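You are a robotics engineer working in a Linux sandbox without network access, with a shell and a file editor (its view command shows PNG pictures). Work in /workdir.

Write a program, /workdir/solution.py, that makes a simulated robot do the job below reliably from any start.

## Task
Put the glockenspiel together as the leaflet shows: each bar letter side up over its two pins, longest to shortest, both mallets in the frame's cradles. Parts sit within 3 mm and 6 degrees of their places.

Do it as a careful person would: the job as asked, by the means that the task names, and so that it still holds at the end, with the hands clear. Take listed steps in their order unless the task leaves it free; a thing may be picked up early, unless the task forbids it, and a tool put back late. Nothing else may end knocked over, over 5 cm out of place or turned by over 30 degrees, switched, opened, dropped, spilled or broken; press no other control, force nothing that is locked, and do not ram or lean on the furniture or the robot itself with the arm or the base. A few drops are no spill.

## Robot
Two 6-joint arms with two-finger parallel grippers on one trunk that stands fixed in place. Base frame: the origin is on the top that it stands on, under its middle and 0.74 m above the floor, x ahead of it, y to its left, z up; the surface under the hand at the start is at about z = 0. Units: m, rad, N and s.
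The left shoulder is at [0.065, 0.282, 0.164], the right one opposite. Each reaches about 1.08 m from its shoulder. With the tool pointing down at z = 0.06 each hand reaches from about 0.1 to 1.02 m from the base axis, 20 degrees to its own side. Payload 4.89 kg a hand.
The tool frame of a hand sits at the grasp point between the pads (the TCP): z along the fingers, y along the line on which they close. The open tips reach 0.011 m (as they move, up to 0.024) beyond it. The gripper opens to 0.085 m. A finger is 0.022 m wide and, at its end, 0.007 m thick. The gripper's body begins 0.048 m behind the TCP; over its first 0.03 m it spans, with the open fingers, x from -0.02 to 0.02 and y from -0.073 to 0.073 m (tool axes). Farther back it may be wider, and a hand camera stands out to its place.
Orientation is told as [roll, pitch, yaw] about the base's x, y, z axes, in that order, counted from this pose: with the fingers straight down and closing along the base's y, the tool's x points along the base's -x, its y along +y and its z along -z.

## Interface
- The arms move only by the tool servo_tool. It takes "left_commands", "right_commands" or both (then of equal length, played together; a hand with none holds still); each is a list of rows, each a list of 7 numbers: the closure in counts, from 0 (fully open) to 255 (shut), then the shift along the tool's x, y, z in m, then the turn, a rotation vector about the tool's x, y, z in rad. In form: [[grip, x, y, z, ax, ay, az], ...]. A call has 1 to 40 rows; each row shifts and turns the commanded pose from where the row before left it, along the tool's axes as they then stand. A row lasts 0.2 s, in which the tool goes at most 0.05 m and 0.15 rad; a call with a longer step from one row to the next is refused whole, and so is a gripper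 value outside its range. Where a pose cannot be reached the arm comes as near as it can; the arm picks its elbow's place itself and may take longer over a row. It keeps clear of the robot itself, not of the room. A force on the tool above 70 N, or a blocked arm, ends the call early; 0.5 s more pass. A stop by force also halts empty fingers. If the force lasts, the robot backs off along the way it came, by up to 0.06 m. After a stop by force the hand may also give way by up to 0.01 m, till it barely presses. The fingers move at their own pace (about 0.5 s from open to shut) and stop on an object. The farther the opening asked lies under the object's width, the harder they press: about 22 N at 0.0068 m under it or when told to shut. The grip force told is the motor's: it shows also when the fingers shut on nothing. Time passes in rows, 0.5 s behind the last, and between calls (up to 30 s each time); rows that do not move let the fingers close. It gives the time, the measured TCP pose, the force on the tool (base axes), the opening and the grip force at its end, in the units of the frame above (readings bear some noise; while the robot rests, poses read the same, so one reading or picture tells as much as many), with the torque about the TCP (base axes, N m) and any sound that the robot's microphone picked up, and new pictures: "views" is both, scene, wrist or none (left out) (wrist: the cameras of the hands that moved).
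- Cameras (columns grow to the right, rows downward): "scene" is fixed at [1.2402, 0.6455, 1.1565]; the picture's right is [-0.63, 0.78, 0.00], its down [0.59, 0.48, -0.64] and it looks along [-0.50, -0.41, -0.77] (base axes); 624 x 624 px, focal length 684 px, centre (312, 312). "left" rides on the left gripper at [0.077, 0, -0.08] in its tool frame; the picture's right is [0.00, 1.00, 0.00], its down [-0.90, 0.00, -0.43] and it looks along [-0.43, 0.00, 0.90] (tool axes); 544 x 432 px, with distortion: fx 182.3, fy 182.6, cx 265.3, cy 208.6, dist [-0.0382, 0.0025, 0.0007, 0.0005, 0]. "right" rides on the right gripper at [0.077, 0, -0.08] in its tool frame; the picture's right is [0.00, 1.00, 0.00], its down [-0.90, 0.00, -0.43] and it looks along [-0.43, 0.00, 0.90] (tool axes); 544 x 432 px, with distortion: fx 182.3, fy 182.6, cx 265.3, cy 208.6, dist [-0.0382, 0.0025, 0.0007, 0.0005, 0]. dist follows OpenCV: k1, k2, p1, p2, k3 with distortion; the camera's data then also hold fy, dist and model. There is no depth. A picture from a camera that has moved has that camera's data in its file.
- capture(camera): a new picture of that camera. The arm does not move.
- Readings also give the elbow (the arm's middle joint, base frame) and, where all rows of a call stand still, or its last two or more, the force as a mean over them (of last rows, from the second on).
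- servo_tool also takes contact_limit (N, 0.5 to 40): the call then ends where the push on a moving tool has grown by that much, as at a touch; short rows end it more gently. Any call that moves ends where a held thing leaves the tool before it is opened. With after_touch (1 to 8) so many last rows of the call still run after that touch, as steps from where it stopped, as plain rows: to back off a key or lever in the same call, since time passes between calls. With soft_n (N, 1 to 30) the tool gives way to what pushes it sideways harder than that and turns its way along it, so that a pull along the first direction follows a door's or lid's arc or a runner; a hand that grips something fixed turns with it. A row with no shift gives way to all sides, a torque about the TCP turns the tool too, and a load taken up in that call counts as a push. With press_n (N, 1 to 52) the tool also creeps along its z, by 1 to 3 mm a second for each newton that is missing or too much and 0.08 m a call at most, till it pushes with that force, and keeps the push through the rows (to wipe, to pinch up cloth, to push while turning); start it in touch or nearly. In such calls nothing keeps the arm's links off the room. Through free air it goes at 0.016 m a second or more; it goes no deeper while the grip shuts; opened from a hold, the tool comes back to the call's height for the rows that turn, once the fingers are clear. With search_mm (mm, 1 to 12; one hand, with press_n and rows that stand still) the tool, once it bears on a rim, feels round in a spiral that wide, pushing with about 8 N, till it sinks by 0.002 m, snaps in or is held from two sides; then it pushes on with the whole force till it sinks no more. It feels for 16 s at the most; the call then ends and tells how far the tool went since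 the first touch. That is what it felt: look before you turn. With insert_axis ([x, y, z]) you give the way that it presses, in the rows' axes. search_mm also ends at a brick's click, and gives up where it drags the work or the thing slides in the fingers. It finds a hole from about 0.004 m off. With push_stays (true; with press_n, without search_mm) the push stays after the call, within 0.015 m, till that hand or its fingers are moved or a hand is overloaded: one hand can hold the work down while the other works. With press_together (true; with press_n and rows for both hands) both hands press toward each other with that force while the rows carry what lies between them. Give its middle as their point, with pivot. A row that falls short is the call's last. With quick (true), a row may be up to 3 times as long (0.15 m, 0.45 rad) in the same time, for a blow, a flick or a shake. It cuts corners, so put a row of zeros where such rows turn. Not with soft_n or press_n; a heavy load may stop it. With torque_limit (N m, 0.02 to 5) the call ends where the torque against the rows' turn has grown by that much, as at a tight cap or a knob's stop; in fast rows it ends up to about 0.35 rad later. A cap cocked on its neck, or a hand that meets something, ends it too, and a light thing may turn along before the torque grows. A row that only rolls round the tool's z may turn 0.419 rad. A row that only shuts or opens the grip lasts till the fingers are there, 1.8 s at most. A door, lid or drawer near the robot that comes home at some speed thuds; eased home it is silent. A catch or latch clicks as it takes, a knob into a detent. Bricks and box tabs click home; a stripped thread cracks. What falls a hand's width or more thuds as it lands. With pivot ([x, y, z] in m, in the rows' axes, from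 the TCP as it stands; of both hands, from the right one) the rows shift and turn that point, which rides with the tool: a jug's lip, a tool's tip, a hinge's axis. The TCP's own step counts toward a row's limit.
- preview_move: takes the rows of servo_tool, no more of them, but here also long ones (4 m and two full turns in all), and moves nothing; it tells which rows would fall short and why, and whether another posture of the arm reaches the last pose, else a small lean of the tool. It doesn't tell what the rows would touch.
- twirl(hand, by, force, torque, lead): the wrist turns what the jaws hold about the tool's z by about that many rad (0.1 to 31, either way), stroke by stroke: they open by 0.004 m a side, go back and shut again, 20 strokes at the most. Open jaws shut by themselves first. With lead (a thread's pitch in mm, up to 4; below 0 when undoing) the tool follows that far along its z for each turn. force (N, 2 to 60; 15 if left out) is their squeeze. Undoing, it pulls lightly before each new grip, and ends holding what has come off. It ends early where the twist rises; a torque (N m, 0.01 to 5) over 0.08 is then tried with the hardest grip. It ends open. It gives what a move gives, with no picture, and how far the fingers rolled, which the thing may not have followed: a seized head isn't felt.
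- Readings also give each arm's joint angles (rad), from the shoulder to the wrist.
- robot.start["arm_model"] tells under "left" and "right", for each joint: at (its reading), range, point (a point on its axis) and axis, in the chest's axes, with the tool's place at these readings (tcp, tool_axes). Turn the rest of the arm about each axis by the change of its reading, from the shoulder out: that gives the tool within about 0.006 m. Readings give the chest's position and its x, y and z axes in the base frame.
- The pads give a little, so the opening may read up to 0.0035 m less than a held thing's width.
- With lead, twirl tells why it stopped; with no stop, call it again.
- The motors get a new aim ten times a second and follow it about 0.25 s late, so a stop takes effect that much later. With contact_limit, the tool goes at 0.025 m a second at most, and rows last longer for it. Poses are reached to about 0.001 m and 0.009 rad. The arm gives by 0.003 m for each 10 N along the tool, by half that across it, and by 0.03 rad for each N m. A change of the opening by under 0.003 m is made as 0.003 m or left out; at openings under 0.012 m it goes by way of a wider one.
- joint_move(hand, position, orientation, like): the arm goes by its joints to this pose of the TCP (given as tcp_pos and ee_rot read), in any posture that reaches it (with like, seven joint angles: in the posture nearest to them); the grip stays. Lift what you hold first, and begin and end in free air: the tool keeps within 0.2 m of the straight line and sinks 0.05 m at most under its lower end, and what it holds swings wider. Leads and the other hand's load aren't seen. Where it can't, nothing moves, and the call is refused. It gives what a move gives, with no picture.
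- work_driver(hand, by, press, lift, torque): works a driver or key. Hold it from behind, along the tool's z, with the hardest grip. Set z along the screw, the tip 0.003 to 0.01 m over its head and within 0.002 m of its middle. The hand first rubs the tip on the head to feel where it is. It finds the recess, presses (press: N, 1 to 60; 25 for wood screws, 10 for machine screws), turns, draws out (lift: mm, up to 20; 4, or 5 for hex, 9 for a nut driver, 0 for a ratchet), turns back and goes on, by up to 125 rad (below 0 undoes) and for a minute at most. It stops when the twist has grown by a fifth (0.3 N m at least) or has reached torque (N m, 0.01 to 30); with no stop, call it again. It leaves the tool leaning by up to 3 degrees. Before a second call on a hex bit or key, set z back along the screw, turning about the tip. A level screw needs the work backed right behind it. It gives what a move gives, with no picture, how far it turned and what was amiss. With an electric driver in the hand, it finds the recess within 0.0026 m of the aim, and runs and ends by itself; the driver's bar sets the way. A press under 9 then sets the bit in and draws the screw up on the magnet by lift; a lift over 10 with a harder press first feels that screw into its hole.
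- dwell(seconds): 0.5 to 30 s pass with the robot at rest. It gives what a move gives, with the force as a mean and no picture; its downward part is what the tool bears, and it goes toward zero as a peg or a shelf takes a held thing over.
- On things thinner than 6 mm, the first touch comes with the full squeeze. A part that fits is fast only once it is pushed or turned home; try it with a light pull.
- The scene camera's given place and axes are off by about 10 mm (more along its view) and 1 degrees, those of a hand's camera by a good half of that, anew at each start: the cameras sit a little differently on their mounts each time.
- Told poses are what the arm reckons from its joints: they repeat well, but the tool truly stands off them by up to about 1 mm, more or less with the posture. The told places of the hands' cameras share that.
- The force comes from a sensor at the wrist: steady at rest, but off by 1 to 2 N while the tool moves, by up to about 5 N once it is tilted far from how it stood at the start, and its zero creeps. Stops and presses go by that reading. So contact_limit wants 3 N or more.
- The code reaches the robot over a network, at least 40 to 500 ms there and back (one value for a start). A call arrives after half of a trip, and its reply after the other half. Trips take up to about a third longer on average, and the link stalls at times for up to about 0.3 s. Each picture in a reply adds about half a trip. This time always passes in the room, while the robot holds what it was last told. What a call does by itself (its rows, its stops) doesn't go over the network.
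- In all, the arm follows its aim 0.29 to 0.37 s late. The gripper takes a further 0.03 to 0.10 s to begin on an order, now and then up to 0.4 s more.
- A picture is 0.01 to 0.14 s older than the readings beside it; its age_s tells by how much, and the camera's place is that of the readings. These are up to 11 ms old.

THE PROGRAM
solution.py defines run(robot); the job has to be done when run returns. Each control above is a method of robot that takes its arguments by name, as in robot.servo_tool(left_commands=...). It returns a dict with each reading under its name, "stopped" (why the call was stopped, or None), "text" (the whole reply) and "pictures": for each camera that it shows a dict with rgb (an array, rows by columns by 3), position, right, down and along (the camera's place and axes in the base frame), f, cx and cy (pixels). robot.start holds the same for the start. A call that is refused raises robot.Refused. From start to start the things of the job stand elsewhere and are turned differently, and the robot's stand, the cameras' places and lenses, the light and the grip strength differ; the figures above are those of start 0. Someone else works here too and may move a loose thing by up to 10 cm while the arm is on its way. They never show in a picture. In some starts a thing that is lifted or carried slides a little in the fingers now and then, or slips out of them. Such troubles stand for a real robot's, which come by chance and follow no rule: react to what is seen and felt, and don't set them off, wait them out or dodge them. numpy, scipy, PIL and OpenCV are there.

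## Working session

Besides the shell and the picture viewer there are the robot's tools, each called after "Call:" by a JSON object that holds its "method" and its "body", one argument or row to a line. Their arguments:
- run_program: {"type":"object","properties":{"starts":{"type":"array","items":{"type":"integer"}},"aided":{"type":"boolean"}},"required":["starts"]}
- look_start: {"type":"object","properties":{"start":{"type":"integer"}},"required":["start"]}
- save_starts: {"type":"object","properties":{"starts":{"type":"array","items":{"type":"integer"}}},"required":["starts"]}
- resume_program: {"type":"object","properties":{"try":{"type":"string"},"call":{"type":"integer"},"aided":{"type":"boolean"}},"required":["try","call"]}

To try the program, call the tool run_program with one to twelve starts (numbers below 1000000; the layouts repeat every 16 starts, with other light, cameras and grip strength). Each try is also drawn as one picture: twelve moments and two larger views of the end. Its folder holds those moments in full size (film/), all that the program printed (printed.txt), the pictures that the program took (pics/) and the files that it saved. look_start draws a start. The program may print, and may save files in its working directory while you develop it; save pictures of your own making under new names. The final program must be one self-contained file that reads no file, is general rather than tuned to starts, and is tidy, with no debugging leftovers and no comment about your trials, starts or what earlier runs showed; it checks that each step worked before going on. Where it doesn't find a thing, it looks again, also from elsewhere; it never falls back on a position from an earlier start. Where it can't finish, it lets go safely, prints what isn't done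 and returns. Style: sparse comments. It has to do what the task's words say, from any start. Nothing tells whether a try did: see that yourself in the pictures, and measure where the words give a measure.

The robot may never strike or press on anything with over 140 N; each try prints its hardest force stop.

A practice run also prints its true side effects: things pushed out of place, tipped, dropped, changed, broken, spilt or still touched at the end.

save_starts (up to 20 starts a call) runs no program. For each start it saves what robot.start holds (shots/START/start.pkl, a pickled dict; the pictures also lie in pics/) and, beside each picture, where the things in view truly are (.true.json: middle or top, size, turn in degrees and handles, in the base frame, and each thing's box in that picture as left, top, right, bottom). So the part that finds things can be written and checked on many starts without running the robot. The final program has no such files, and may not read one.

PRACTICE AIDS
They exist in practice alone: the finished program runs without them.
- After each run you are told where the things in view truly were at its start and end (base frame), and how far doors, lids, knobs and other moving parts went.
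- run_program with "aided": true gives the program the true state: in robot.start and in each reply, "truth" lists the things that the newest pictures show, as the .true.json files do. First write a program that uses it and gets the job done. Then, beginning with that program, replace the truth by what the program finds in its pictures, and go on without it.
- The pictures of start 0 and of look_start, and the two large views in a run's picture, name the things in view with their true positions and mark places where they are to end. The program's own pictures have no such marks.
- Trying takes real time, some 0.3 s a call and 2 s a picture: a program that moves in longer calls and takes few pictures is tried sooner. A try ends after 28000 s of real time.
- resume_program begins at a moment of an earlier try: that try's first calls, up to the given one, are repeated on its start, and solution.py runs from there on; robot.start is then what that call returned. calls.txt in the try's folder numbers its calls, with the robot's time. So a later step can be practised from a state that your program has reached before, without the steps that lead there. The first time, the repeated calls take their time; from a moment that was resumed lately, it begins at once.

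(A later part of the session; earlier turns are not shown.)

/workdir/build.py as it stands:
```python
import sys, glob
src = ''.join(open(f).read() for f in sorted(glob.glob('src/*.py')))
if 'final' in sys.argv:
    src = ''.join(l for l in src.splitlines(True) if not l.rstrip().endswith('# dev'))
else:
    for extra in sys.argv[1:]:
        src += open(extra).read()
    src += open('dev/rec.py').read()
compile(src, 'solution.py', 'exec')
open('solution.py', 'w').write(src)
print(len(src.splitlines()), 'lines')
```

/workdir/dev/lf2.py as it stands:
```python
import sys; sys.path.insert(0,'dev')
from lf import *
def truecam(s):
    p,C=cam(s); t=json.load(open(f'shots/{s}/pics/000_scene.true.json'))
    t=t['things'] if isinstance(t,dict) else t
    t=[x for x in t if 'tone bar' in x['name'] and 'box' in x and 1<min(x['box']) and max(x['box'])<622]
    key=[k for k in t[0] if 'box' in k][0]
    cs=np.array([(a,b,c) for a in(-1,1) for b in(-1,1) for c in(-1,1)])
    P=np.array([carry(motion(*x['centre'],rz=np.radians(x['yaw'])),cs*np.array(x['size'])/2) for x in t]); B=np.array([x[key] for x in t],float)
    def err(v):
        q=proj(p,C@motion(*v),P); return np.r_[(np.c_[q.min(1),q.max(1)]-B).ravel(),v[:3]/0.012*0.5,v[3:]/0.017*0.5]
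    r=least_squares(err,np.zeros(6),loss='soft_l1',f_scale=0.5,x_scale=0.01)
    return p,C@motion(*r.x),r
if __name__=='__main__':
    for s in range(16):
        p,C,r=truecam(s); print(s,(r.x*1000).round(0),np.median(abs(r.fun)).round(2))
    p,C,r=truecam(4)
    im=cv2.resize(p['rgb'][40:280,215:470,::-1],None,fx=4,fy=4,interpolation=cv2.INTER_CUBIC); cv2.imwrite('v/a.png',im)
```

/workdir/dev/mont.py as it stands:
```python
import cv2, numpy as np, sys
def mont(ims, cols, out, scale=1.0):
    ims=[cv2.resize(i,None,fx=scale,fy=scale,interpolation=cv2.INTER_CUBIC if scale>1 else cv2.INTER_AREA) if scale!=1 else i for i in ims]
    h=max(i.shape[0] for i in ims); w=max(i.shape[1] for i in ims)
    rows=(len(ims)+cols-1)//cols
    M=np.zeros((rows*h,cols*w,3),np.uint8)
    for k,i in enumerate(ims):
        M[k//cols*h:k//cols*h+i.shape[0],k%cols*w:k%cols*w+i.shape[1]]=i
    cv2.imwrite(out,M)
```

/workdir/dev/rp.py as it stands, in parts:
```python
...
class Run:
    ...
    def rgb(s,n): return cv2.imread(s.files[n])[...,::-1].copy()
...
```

Call:
{"method": "run_program", "body": {
  "starts": [70,71,72,73,74,75],
  "aided": true
}}

```text
start 70: the program ran to its end; ended at 1492 s after 526 calls; force stops 0; side effects: none; picture: runs/027_start70/film.png
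truly, at the start (base frame, m): glockenspiel frame middle [0.458, 0.07, 0.031], turned 88.0 degrees; long red tone bar middle [0.41, -0.263, 0.023], turned -178.0 degrees; long orange tone bar middle [0.407, 0.473, 0.023], turned 162.0 degrees; long yellow tone bar middle [0.554, -0.259, 0.023], turned -178.0 degrees; long green tone bar middle [0.543, 0.427, 0.023], turned 162.0 degrees; long teal tone bar middle [0.314, -0.266, 0.023], turned -178.0 degrees; long blue tone bar middle [0.458, -0.261, 0.023], turned -178.0 degrees; long purple tone bar middle [0.452, 0.458, 0.023], turned 162.0 degrees; short red tone bar middle [0.362, -0.264, 0.023], turned -178.0 degrees; short orange tone bar middle [0.316, 0.503, 0.023], turned 162.0 degrees; short yellow tone bar middle [0.602, -0.257, 0.023], turned -178.0 degrees; short green tone bar middle [0.361, 0.488, 0.023], turned 162.0 degrees; short teal tone bar middle [0.498, 0.442, 0.023], turned 162.0 degrees; short blue tone bar middle [0.506, -0.26, 0.023], turned -178.0 degrees; red-headed mallet middle [0.637, 0.11, 0.031], turned 89.0 degrees; red-headed mallet middle [0.6, 0.11, 0.031], turned -91.0 degrees
truly, at the end (base frame, m): glockenspiel frame middle [0.458, 0.07, 0.031], turned 88.0 degrees; long red tone bar middle [0.415, -0.11, 0.048], turned 88.0 degrees; long orange tone bar middle [0.416, -0.079, 0.048], turned 88.0 degrees; long yellow tone bar middle [0.418, -0.048, 0.048], turned 88.0 degrees; long green tone bar middle [0.418, -0.019, 0.048], turned 88.0 degrees; long teal tone bar middle [0.419, 0.011, 0.048], turned 86.0 degrees; long blue tone bar middle [0.419, 0.041, 0.048], turned 90.0 degrees; long purple tone bar middle [0.421, 0.072, 0.048], turned 88.0 degrees; short red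 tone bar middle [0.423, 0.1, 0.048], turned 88.0 degrees; short orange tone bar middle [0.424, 0.131, 0.048], turned 88.0 degrees; short yellow tone bar middle [0.425, 0.161, 0.048], turned 88.0 degrees; short green tone bar middle [0.424, 0.191, 0.048], turned 88.0 degrees; short teal tone bar middle [0.427, 0.222, 0.048], turned 87.0 degrees; short blue tone bar middle [0.427, 0.251, 0.048], turned 88.0 degrees; red-headed mallet middle [0.543, 0.067, 0.032], turned 88.0 degrees; red-headed mallet middle [0.512, 0.067, 0.032], turned -92.0 degrees
The glockenspiel is together.
cpu 390.3

start 71: the program ran to its end; ended at 1433 s after 501 calls; force stops 0; side effects: none; picture: runs/027_start71/film.png
truly, at the start (base frame, m): glockenspiel frame middle [0.434, 0.126, 0.031], turned 96.0 degrees; long red tone bar middle [0.426, -0.208, 0.023], turned 179.0 degrees; long orange tone bar middle [0.434, 0.492, 0.023], turned -166.0 degrees; long yellow tone bar middle [0.57, -0.211, 0.023], turned 179.0 degrees; long green tone bar middle [0.574, 0.526, 0.023], turned -166.0 degrees; long teal tone bar middle [0.33, -0.207, 0.023], turned 179.0 degrees; long blue tone bar middle [0.474, -0.209, 0.023], turned 179.0 degrees; long purple tone bar middle [0.481, 0.503, 0.023], turned -166.0 degrees; short red tone bar middle [0.378, -0.208, 0.023], turned 179.0 degrees; short orange tone bar middle [0.341, 0.469, 0.023], turned -166.0 degrees; short yellow tone bar middle [0.618, -0.211, 0.023], turned 179.0 degrees; short green tone bar middle [0.388, 0.48, 0.023], turned -166.0 degrees; short teal tone bar middle [0.527, 0.515, 0.023], turned -166.0 degrees; short blue tone bar middle [0.522, -0.21, 0.023], turned 179.0 degrees; red-headed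 mallet middle [0.635, 0.068, 0.031], turned 83.0 degrees; red-headed mallet middle [0.598, 0.072, 0.031], turned -97.0 degrees
truly, at the end (base frame, m): glockenspiel frame middle [0.434, 0.124, 0.031], turned 96.0 degrees; long red tone bar middle [0.417, -0.059, 0.048], turned 96.0 degrees; long orange tone bar middle [0.414, -0.029, 0.048], turned 97.0 degrees; long yellow tone bar middle [0.41, 0.0, 0.048], turned 95.0 degrees; long green tone bar middle [0.407, 0.031, 0.048], turned 97.0 degrees; long teal tone bar middle [0.404, 0.061, 0.048], turned 96.0 degrees; long blue tone bar middle [0.4, 0.09, 0.048], turned 96.0 degrees; long purple tone bar middle [0.396, 0.12, 0.048], turned 97.0 degrees; short red tone bar middle [0.394, 0.15, 0.048], turned 94.0 degrees; short orange tone bar middle [0.391, 0.18, 0.048], turned 96.0 degrees; short yellow tone bar middle [0.387, 0.208, 0.048], turned 97.0 degrees; short green tone bar middle [0.385, 0.24, 0.048], turned 96.0 degrees; short teal tone bar middle [0.382, 0.269, 0.048], turned 96.0 degrees; short blue tone bar middle [0.378, 0.299, 0.048], turned 96.0 degrees; red-headed mallet middle [0.518, 0.133, 0.032], turned 96.0 degrees; red-headed mallet middle [0.488, 0.129, 0.032], turned -84.0 degrees
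The glockenspiel is together.
cpu 393.4

start 72: the program ran to its end; ended at 1258 s after 410 calls; force stops 2, the hardest at 70 N; side effects: none; picture: runs/027_start72/film.png
truly, at the start (base frame, m): glockenspiel frame middle [0.458, 0.046, 0.031], turned 91.0 degrees; long red tone bar middle [0.459, -0.287, 0.023], turned 175.0 degrees; long orange tone bar middle [0.379, 0.395, 0.023], turned 173.0 degrees; long yellow tone bar middle [0.602, -0.299, 0.023], turned 175.0 degrees; long green tone bar middle [0.522, 0.378, 0.023], turned 173.0 degrees; long teal tone bar middle [0.363, -0.279, 0.023], turned 175.0 degrees; long blue tone bar middle [0.507, -0.291, 0.023], turned 175.0 degrees; long purple tone bar middle [0.426, 0.39, 0.023], turned 173.0 degrees; short red tone bar middle [0.411, -0.283, 0.023], turned 175.0 degrees; short orange tone bar middle [0.283, 0.407, 0.023], turned 173.0 degrees; short yellow tone bar middle [0.65, -0.303, 0.023], turned 175.0 degrees; short green tone bar middle [0.331, 0.401, 0.023], turned 173.0 degrees; short teal tone bar middle [0.474, 0.384, 0.023], turned 173.0 degrees; short blue tone bar middle [0.554, -0.295, 0.023], turned 175.0 degrees; red-headed mallet middle [0.652, 0.017, 0.031], turned 87.0 degrees; red-headed mallet middle [0.615, 0.019, 0.031], turned -93.0 degrees
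truly, at the end (base frame, m): glockenspiel frame middle [0.458, 0.046, 0.031], turned 91.0 degrees; long red tone bar middle [0.424, -0.134, 0.048], turned 91.0 degrees; long orange tone bar middle [0.423, -0.104, 0.048], turned 92.0 degrees; long yellow tone bar middle [0.423, -0.075, 0.048], turned 91.0 degrees; long green tone bar middle [0.423, -0.044, 0.048], turned 91.0 degrees; long teal tone bar middle [0.422, -0.015, 0.048], turned 91.0 degrees; long blue tone bar middle [0.421, 0.016, 0.048], turned 91.0 degrees; long purple tone bar middle [0.421, 0.046, 0.048], turned 91.0 degrees; short red tone bar middle [0.421, 0.075, 0.048], turned 91.0 degrees; short orange tone bar middle [0.421, 0.105, 0.048], turned 91.0 degrees; short yellow tone bar middle [0.42, 0.136, 0.048], turned 89.0 degrees; short green tone bar middle [0.42, 0.166, 0.048], turned 91.0 degrees; short teal tone bar middle [0.419, 0.195, 0.048], turned 91.0 degrees; short blue tone bar middle [0.419, 0.225, 0.048], turned 90.0 degrees; red-headed mallet middle [0.542, 0.046, 0.032], turned 91.0 degrees; red-headed mallet middle [0.511, 0.047, 0.032], turned -89.0 degrees
The glockenspiel is together.
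cpu 287.3

start 73: the program ran to its end; ended at 988 s after 350 calls; force stops 0; side effects: none; picture: runs/027_start73/film.png
truly, at the start (base frame, m): glockenspiel frame middle [0.434, 0.077, 0.031], turned 85.0 degrees; long red tone bar middle [0.397, -0.268, 0.023], turned 179.0 degrees; long orange tone bar middle [0.358, 0.459, 0.023], turned -174.0 degrees; long yellow tone bar middle [0.541, -0.27, 0.023], turned 179.0 degrees; long green tone bar middle [0.501, 0.473, 0.023], turned -174.0 degrees; long teal tone bar middle [0.301, -0.267, 0.023], turned 179.0 degrees; long blue tone bar middle [0.445, -0.269, 0.023], turned 179.0 degrees; long purple tone bar middle [0.405, 0.464, 0.023], turned -174.0 degrees; short red tone bar middle [0.349, -0.267, 0.023], turned 179.0 degrees; short orange tone bar middle [0.262, 0.449, 0.023], turned -174.0 degrees; short yellow tone bar middle [0.589, -0.271, 0.023], turned 179.0 degrees; short green tone bar middle [0.31, 0.454, 0.023], turned -174.0 degrees; short teal tone bar middle [0.453, 0.468, 0.023], turned -174.0 degrees; short blue tone bar middle [0.493, -0.27, 0.023], turned 179.0 degrees; red-headed mallet middle [0.651, 0.086, 0.031], turned 85.0 degrees; red-headed mallet middle [0.614, 0.089, 0.031], turned -95.0 degrees
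truly, at the end (base frame, m): glockenspiel frame middle [0.434, 0.077, 0.031], turned 85.0 degrees; long red tone bar middle [0.381, -0.1, 0.048], turned 85.0 degrees; long orange tone bar middle [0.384, -0.07, 0.048], turned 85.0 degrees; long yellow tone bar middle [0.387, -0.039, 0.048], turned 85.0 degrees; long green tone bar middle [0.389, -0.01, 0.048], turned 85.0 degrees; long teal tone bar middle [0.391, 0.02, 0.048], turned 85.0 degrees; long blue tone bar middle [0.395, 0.05, 0.048], turned 84.0 degrees; long purple tone bar middle [0.397, 0.079, 0.048], turned 85.0 degrees; short red tone bar middle [0.4, 0.109, 0.048], turned 85.0 degrees; short orange tone bar middle [0.402, 0.14, 0.048], turned 85.0 degrees; short yellow tone bar middle [0.406, 0.17, 0.048], turned 85.0 degrees; short green tone bar middle [0.405, 0.199, 0.048], turned 84.0 degrees; short teal tone bar middle [0.409, 0.229, 0.048], turned 87.0 degrees; short blue tone bar middle [0.412, 0.259, 0.048], turned 86.0 degrees; red-headed mallet middle [0.518, 0.07, 0.032], turned 85.0 degrees; red-headed mallet middle [0.488, 0.071, 0.032], turned -95.0 degrees
The glockenspiel is together.
cpu 288.7

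start 74: the program ran to its end; ended at 1413 s after 503 calls; force stops 0; side effects: none; picture: runs/027_start74/film.png
truly, at the start (base frame, m): glockenspiel frame middle [0.45, -0.025, 0.031], turned 95.0 degrees; long red tone bar middle [0.415, -0.365, 0.023], turned 180.0 degrees; long orange tone bar middle [0.469, 0.377, 0.023], turned 162.0 degrees; long yellow tone bar middle [0.559, -0.366, 0.023], turned 180.0 degrees; long green tone bar middle [0.606, 0.333, 0.023], turned 162.0 degrees; long teal tone bar middle [0.319, -0.364, 0.023], turned 180.0 degrees; long blue tone bar middle [0.463, -0.366, 0.023], turned 180.0 degrees; long purple tone bar middle [0.515, 0.363, 0.023], turned 162.0 degrees; short red tone bar middle [0.367, -0.365, 0.023], turned 180.0 degrees; short orange tone bar middle [0.378, 0.406, 0.023], turned 162.0 degrees; short yellow tone bar middle [0.607, -0.367, 0.023], turned 180.0 degrees; short green tone bar middle [0.424, 0.392, 0.023], turned 162.0 degrees; short teal tone bar middle [0.561, 0.348, 0.023], turned 162.0 degrees; short blue tone bar middle [0.511, -0.366, 0.023], turned 180.0 degrees; red-headed mallet middle [0.653, -0.02, 0.031], turned 98.0 degrees; red-headed mallet middle [0.617, -0.025, 0.031], turned -82.0 degrees
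truly, at the end (base frame, m): glockenspiel frame middle [0.45, -0.025, 0.031], turned 95.0 degrees; long red tone bar middle [0.429, -0.207, 0.048], turned 95.0 degrees; long orange tone bar middle [0.425, -0.177, 0.048], turned 95.0 degrees; long yellow tone bar middle [0.423, -0.148, 0.048], turned 95.0 degrees; long green tone bar middle [0.421, -0.118, 0.048], turned 95.0 degrees; long teal tone bar middle [0.418, -0.089, 0.048], turned 95.0 degrees; long blue tone bar middle [0.415, -0.058, 0.048], turned 95.0 degrees; long purple tone bar middle [0.412, -0.028, 0.048], turned 95.0 degrees; short red tone bar middle [0.411, 0.003, 0.048], turned 95.0 degrees; short orange tone bar middle [0.407, 0.033, 0.048], turned 95.0 degrees; short yellow tone bar middle [0.406, 0.062, 0.048], turned 95.0 degrees; short green tone bar middle [0.402, 0.091, 0.048], turned 95.0 degrees; short teal tone bar middle [0.401, 0.122, 0.048], turned 95.0 degrees; short blue tone bar middle [0.397, 0.151, 0.048], turned 94.0 degrees; red-headed mallet middle [0.534, -0.018, 0.032], turned 95.0 degrees; red-headed mallet middle [0.503, -0.02, 0.032], turned -86.0 degrees
The glockenspiel is together.
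cpu 408.5

start 75: the program ran to its end; ended at 1592 s after 571 calls; force stops 0; side effects: none; picture: runs/027_start75/film.png
truly, at the start (base frame, m): glockenspiel frame middle [0.441, 0.036, 0.031], turned 94.0 degrees; long red tone bar middle [0.365, -0.321, 0.023], turned 179.0 degrees; long orange tone bar middle [0.488, 0.406, 0.023], turned -174.0 degrees; long yellow tone bar middle [0.509, -0.323, 0.023], turned 179.0 degrees; long green tone bar middle [0.631, 0.421, 0.023], turned -174.0 degrees; long teal tone bar middle [0.269, -0.32, 0.023], turned 179.0 degrees; long blue tone bar middle [0.413, -0.322, 0.023], turned 179.0 degrees; long purple tone bar middle [0.536, 0.411, 0.023], turned -174.0 degrees; short red tone bar middle [0.317, -0.32, 0.023], turned 179.0 degrees; short orange tone bar middle [0.392, 0.397, 0.023], turned -174.0 degrees; short yellow tone bar middle [0.557, -0.323, 0.023], turned 179.0 degrees; short green tone bar middle [0.44, 0.401, 0.023], turned -174.0 degrees; short teal tone bar middle [0.583, 0.416, 0.023], turned -174.0 degrees; short blue tone bar middle [0.461, -0.322, 0.023], turned 179.0 degrees; red-headed mallet middle [0.637, -0.01, 0.031], turned 97.0 degrees; red-headed mallet middle [0.6, -0.014, 0.031], turned -83.0 degrees
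truly, at the end (base frame, m): glockenspiel frame middle [0.441, 0.037, 0.031], turned 94.0 degrees; long red tone bar middle [0.417, -0.145, 0.048], turned 94.0 degrees; long orange tone bar middle [0.414, -0.115, 0.048], turned 94.0 degrees; long yellow tone bar middle [0.413, -0.085, 0.048], turned 94.0 degrees; long green tone bar middle [0.41, -0.056, 0.048], turned 94.0 degrees; long teal tone bar middle [0.408, -0.026, 0.048], turned 93.0 degrees; long blue tone bar middle [0.406, 0.004, 0.048], turned 94.0 degrees; long purple tone bar middle [0.403, 0.034, 0.048], turned 94.0 degrees; short red tone bar middle [0.402, 0.064, 0.048], turned 94.0 degrees; short orange tone bar middle [0.4, 0.094, 0.048], turned 94.0 degrees; short yellow tone bar middle [0.398, 0.124, 0.048], turned 94.0 degrees; short green tone bar middle [0.396, 0.154, 0.048], turned 94.0 degrees; short teal tone bar middle [0.393, 0.183, 0.048], turned 93.0 degrees; short blue tone bar middle [0.392, 0.213, 0.048], turned 93.0 degrees; red-headed mallet middle [0.525, 0.042, 0.032], turned 94.0 degrees; red-headed mallet middle [0.494, 0.04, 0.032], turned -86.0 degrees
The glockenspiel is together.
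cpu 481.4
```

```bash
cd /workdir; grep -c LOST runs/027_*/notes.txt; grep -n STOP runs/027_start72/notes.txt | grep -v -e "changed by as much" -e "left the tool" | cut -c1-260; python - <<'E'
import sys; sys.path.insert(0,'dev')
from rp import *
R=Run('27:72')
for n,c in R.calls.items():
    s=c['r'].get('stopped')
    if s and 'as much' not in s and 'left the tool' not in s:
        for m in range(n-2,n+2):
            r=R.calls[m]['r']; print(m,R.calls[m]['name'],[(k,len(v),v[0][0]) if k.endswith('ands') else (k,v) for k,v in R.calls[m]['kw'].items()],[(r.get(h+'_tcp_pos'),r.get(h+'_ee_rot'),r.get(h+'_force')) for h in('left','right')])
E
python dev/lf4.py runs/027_start* runs/026_start*
```

```text
runs/027_start70/notes.txt:8
runs/027_start71/notes.txt:10
runs/027_start72/notes.txt:8
runs/027_start73/notes.txt:8
runs/027_start74/notes.txt:7
runs/027_start75/notes.txt:7
29:[52]    STOP stopped in row 1 (left hand): the force on the tool passed its limit at 70 N (the readings are from after the stop); the commanded pose is now the measured one
57:[92]    STOP stopped in row 2 (left hand): the force on the tool passed its limit at 70 N (the readings are from after the stop); the commanded pose is now the measured one
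50 servo_tool [('left_commands', 17, 165), ('views', 'none')] [([0.3552, 0.2845, 0.0898], [0.349, -0.009, -0.124], [0.1, 0.2, -0.8]), ([0.4797, -0.3194, 0.5002], [0.0, 0.004, 0.0], [0.0, 1.2, 0.0])]
51 servo_tool [('left_commands', 14, 165), ('views', 'none'), ('contact_limit', 5)] [([0.3563, 0.2899, 0.0307], [0.349, -0.007, -0.124], [0.1, 0.3, -1.4]), ([0.4797, -0.3195, 0.5002], [0.0, 0.004, -0.002], [0.0, 0.7, 0.1])]
52 servo_tool [('left_commands', 3, 255), ('views', 'none')] [([0.3571, 0.2903, 0.0358], [0.351, -0.012, -0.124], [0.3, 0.2, -1.6]), ([0.4798, -0.3196, 0.5002], [0.0, 0.004, -0.002], [-0.2, 0.9, 0.1])]
53 servo_tool [('left_commands', 3, 165), ('views', 'none')] [([0.357, 0.2903, 0.0359], [0.351, -0.012, -0.124], [0.4, 0.0, -1.5]), ([0.4797, -0.3195, 0.5002], [0.0, 0.004, -0.002], [-0.2, 1.2, 0.2])]
90 servo_tool [('left_commands', 14, 165), ('views', 'none'), ('contact_limit', 5)] [([0.3555, 0.2811, 0.0261], [-0.003, 0.0, -0.117], [0.9, 0.3, 0.8]), ([0.4797, -0.3205, 0.4992], [0.0, 0.004, -0.002], [-0.1, 0.5, 0.0])]
91 servo_tool [('left_commands', 2, 165), ('views', 'none')] [([0.3556, 0.2811, 0.0282], [-0.003, 0.0, -0.117], [0.7, 0.2, 0.4]), ([0.4797, -0.3205, 0.4992], [0.0, 0.004, -0.002], [-0.1, 0.5, -0.1])]
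92 servo_tool [('left_commands', 3, 255), ('views', 'none')] [([0.356, 0.281, 0.0302], [-0.003, 0.0, -0.117], [0.6, 0.1, 1.0]), ([0.4797, -0.3205, 0.4992], [0.0, 0.004, -0.002], [-0.2, 0.7, 0.4])]
93 servo_tool [('left_commands', 3, 165), ('views', 'none')] [([0.356, 0.281, 0.0302], [-0.003, 0.0, -0.119], [0.4, 0.1, 1.0]), ([0.4797, -0.3205, 0.4992], [0.0, 0.004, -0.002], [-0.1, 0.7, 0.6])]
runs/027_start70 score 0.61 0.77 moved mm [40.  5.] turn -9.5
runs/027_start71 score 0.67 0.83 moved mm [30.  6.] turn -7.8
runs/027_start72 score 0.43 0.83 moved mm [10.  7.] turn 1.7
runs/027_start73 score 0.49 0.70 moved mm [34.  9.] turn -8.2
runs/027_start74 score 0.38 0.72 moved mm [3. 7.] turn -1.3
runs/027_start75 score 0.42 0.90 moved mm [21.  4.] turn -5.5
runs/026_start66 score 0.72 0.80 moved mm [ 4. -1.] turn 1.3
runs/026_start67 score 0.45 0.74 moved mm [23. -3.] turn 6.0
runs/026_start68 score 0.59 0.86 moved mm [35.  4.] turn -9.3
runs/026_start69 score 0.96 0.97 moved mm [23. -0.] turn 5.8
```

```bash
cd /workdir; sed -n 22,62p runs/027_start72/notes.txt | grep -v -e astray -e frame | cut -c1-140; python - <<'E'
import sys; sys.path.insert(0,'dev')
from rp import *
R=Run('27:72'); ims=[]
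for n in (52,92):
    print(R.calls[n]['r']['left_gripper_width'],R.calls[n]['r']['left_finger_force'])
    ns=[m for m in R.looks if m<n][-3:]
    print([(t['centre'],t['yaw'],t['tilt']) for t in R.calls[ns[-1]]['r']['truth'] if 'long orange' in t['name']])
    ims.append(np.hstack([R.rgb(m)[20:300,40:500,::-1] for m in ns]))
cv2.imwrite('v/a.png',np.vstack(ims))
E
```

```text
[43]   FORCED 14 30 [0.42  0.259 0.109] 0.0
[43]   LOST 0.0 [0.4196 0.2593 0.1094]
[49]   survey long orange bar [((0.99), [0.4296, 0.2905, 0.0088], (3.018), (-0.007), (-0.49)), ((0.99), [0.4297, 0.2904, 0.0088], (3.019), (
[49]     letter [0.78 0.59 0.   0.  ]
[49]   grasp left 0.0035 0.03 True 0.073
[52]    STOP stopped in row 1 (left hand): the force on the tool passed its limit at 70 N (the readings are from after the stop); the comman
[54]    SHORT [-1.3  1.5 -5.2 -1.3 -5.  -1.6] [0.356 0.287 0.09 ]
[56]   glance 0.42 [  1.6   5.3  -0.6   0.6 -17.1  -7.2]
[66]   survey long orange bar [((1.0), [0.4283, 0.281, 0.0034], (3.019), (-0.005), (0.02)), ((1.0), [0.4283, 0.281, 0.0033], (3.019), (-0.00
[66]     letter [0.78 0.57 0.   0.  ]
[66]   grasp left 0.013 0.03 False 0.012
[66]   drag 0.05 0.009 0 0
[68]    STOP stopped in row 17 (left hand): the force on the tool changed by as much as was asked; the commanded pose now lies on the row's 
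[70]    SHORT [ 0.  -0.2  3.2  0.   1.9  0. ] [0.378 0.278 0.09 ]
[72]   glance 0.39 [ 2.5 -4.8 -0.8  0.3 -7.4 -1.9]
[82]   survey long orange bar [((1.0), [0.379, 0.2787, 0.0031], (-0.113), (0.005), (-0.02)), ((1.0), [0.379, 0.2787, 0.003], (-0.113), (0.00
[82]     letter [0.73 0.86 0.   0.  ]
[82]   grasp left 0.005 0.03 True 0.024
[84]    STOP stopped in row 14 (left hand): the force on the tool changed by as much as was asked; the commanded pose now lies on the row's 
[84]   blocked 0.0010362349280655936
[88]   glance 1.0 [ 0.1  0.3  0.7 -1.9 -7.6 -1.1]
[88]     letter [0.85 0.69 0.   0.  ]
[88]   grasp left 0.005 0.03 True 0.024
[90]    STOP stopped in row 14 (left hand): the force on the tool changed by as much as was asked; the commanded pose now lies on the row's 
[90]   blocked -9.25902507617482e-05
[92]    STOP stopped in row 2 (left hand): the force on the tool passed its limit at 70 N (the readings are from after the stop); the comman
[96]   glance 0.99 [ 0.5  3.8 -0.4 -0.4 -5.6 44. ]
[96]     letter [0.86 0.69 0.   0.  ]
[96]   grasp left 0.005 0.03 True 0.012
0.0 35.9
[([0.429, 0.29, 0.008], 83.0, 30)]
0.0 34.8
[([0.378, 0.278, 0.003], 84.0, 0)]
```

```bash
cd /workdir; python - <<'E'
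import sys; sys.path.insert(0,'dev')
from rp import *
for k in ('16:38','27:70','16:39','27:71','15:9','27:73','15:4','26:68','25:60','25:65','26:67','26:69','25:61','25:62'):
    R=Run(k); out=[]
    for side,s in (('left',1),('right',-1)):
        L=[(s*c['r'][side+'_joint angles'][0],n,np.round(c['r'][side+'_tcp_pos'],2).tolist()) for n,c in R.calls.items() if side+'_joint angles' in c['r']]
        L.sort(reverse=True); out.append(L[0]); 
    print(k,out)
E
cat dev/lf4.py | head -30
```

```text
16:38 [(0.756, 43, [0.41, -0.08, 0.09]), (0.086, 125, [0.48, -0.32, 0.5])]
27:70 [(1.009, 48, [0.42, -0.3, 0.05]), (0.194, 359, [0.46, -0.27, 0.07])]
16:39 [(0.731, 45, [0.41, -0.03, 0.09]), (0.087, 110, [0.48, -0.32, 0.5])]
27:71 [(0.731, 101, [0.41, -0.03, 0.09]), (0.084, 242, [0.48, -0.32, 0.5])]
15:9 [(0.81, 43, [0.38, -0.07, 0.09]), (0.084, 155, [0.48, -0.32, 0.5])]
27:73 [(0.812, 54, [0.38, -0.07, 0.09]), (0.087, 114, [0.48, -0.32, 0.5])]
15:4 [(0.7, 45, [0.4, -0.03, 0.09]), (0.084, 260, [0.48, -0.32, 0.5])]
26:68 [(0.7, 63, [0.4, -0.03, 0.09]), (0.087, 337, [0.48, -0.32, 0.5])]
25:60 [(0.782, 43, [0.42, -0.08, 0.09]), (0.084, 201, [0.48, -0.32, 0.5])]
25:65 [(0.822, 43, [0.41, -0.14, 0.09]), (0.124, 87, [0.36, -0.32, 0.06])]
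26:67 [(0.846, 85, [0.4, -0.16, 0.09]), (0.284, 187, [0.53, -0.42, 0.09])]
26:69 [(0.815, 92, [0.39, -0.13, 0.11]), (0.262, 102, [0.53, -0.41, 0.09])]
25:61 [(0.874, 48, [0.41, -0.21, 0.09]), (0.229, 26, [0.43, -0.4, 0.04])]
25:62 [(0.867, 48, [0.4, -0.18, 0.09]), (0.412, 234, [0.51, -0.38, 0.04])]
"""How far the leaflet was moved in a run, from the first and last film frames."""
import sys; sys.path.insert(0,'dev')
from lf2 import *
from scipy.optimize import minimize
W,H,lean,LEAVES=pickle.load(open('dev/leaves.pkl','rb'))
c=0.003
gr=lambda rgb:cv2.GaussianBlur(cv2.cvtColor(rgb,cv2.COLOR_RGB2GRAY).astype(np.float32),(0,0),0.6)
hp=lambda a:np.clip(cv2.GaussianBlur(a,(0,0),1.0)-cv2.GaussianBlur(a,(0,0),4),-12,12)
g=np.stack(np.meshgrid(np.arange(-W/2,W/2,c),np.arange(H,0,-c)),-1); G=np.dstack([0*g[...,0],g])
p4,C4,_=truecam(4); T=hp(sample(gr(p4['rgb']),proj(p4,C4,carry(leaf(*LEAVES[4],lean),G))))
def find(rgb,p,C,v0):
    gray=gr(rgb); best=(-9,)
    g=np.stack(np.meshgrid(np.arange(-W/2-0.06,W/2+0.06,c),np.arange(H+2*c,-2*c,-c)),-1); B=np.dstack([0*g[...,0],g])
    for yaw in v0[2]+np.radians(np.arange(-24,25,2)):
        for x in v0[0]+np.arange(-0.03,0.09,0.007):
            m=cv2.matchTemplate(hp(sample(gray,proj(p,C,carry(leaf(x,v0[1],yaw,lean),B)))),T,cv2.TM_CCOEFF_NORMED); i,j=np.unravel_index(m.argmax(),m.shape)
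            if m.max()>best[0]: best=(m.max(),*carry(leaf(x,v0[1],yaw),(0,-0.06+c*j,0))[:2],yaw)
    v0=np.array(best[1:]); sc=lambda v:-float(cv2.matchTemplate(hp(sample(gray,proj(p,C,carry(leaf(*v,lean),G)))),T,cv2.TM_CCOEFF_NORMED)[0,0])
    r=minimize(sc,v0,method='Nelder-Mead',options=dict(initial_simplex=v0+np.vstack([np.zeros(3),np.diag([.004,.004,.02])])))
    return r.x,-r.fun
for d in sys.argv[1:]:
    s=int(d.split('start')[1])%16; p=json.load(open(d+'/pics/000_scene.json')); C=told_camera(p); f=sorted(glob.glob(d+'/film/*.png'))
    fr=lambda x:cv2.resize(cv2.imread(x)[:,120:520,::-1],(624,624),interpolation=cv2.INTER_CUBIC)
    a,sa=find(fr(f[0]),p,C,LEAVES[s]); b,sb=find(fr(f[-1]),p,C,LEAVES[s])
    mid=lambda v:carry(leaf(*v),(0,0,H/2))
    print(d,'score %.2f %.2f'%(sa,sb),'moved mm',((mid(b)-mid(a))[:2]*1000).round(),'turn',np.degrees(b[2]-a[2]).round(1))
```

```bash
cd /workdir && python build.py final && wc -l solution.py && awk 'length>120' solution.py | head && grep -n "note(\|open(\|pickle\|truth\|# dev" solution.py | head; ls runs | tail -5
```

```text
1285 lines
1285 solution.py
027_start71
027_start72
027_start73
027_start74
027_start75
```

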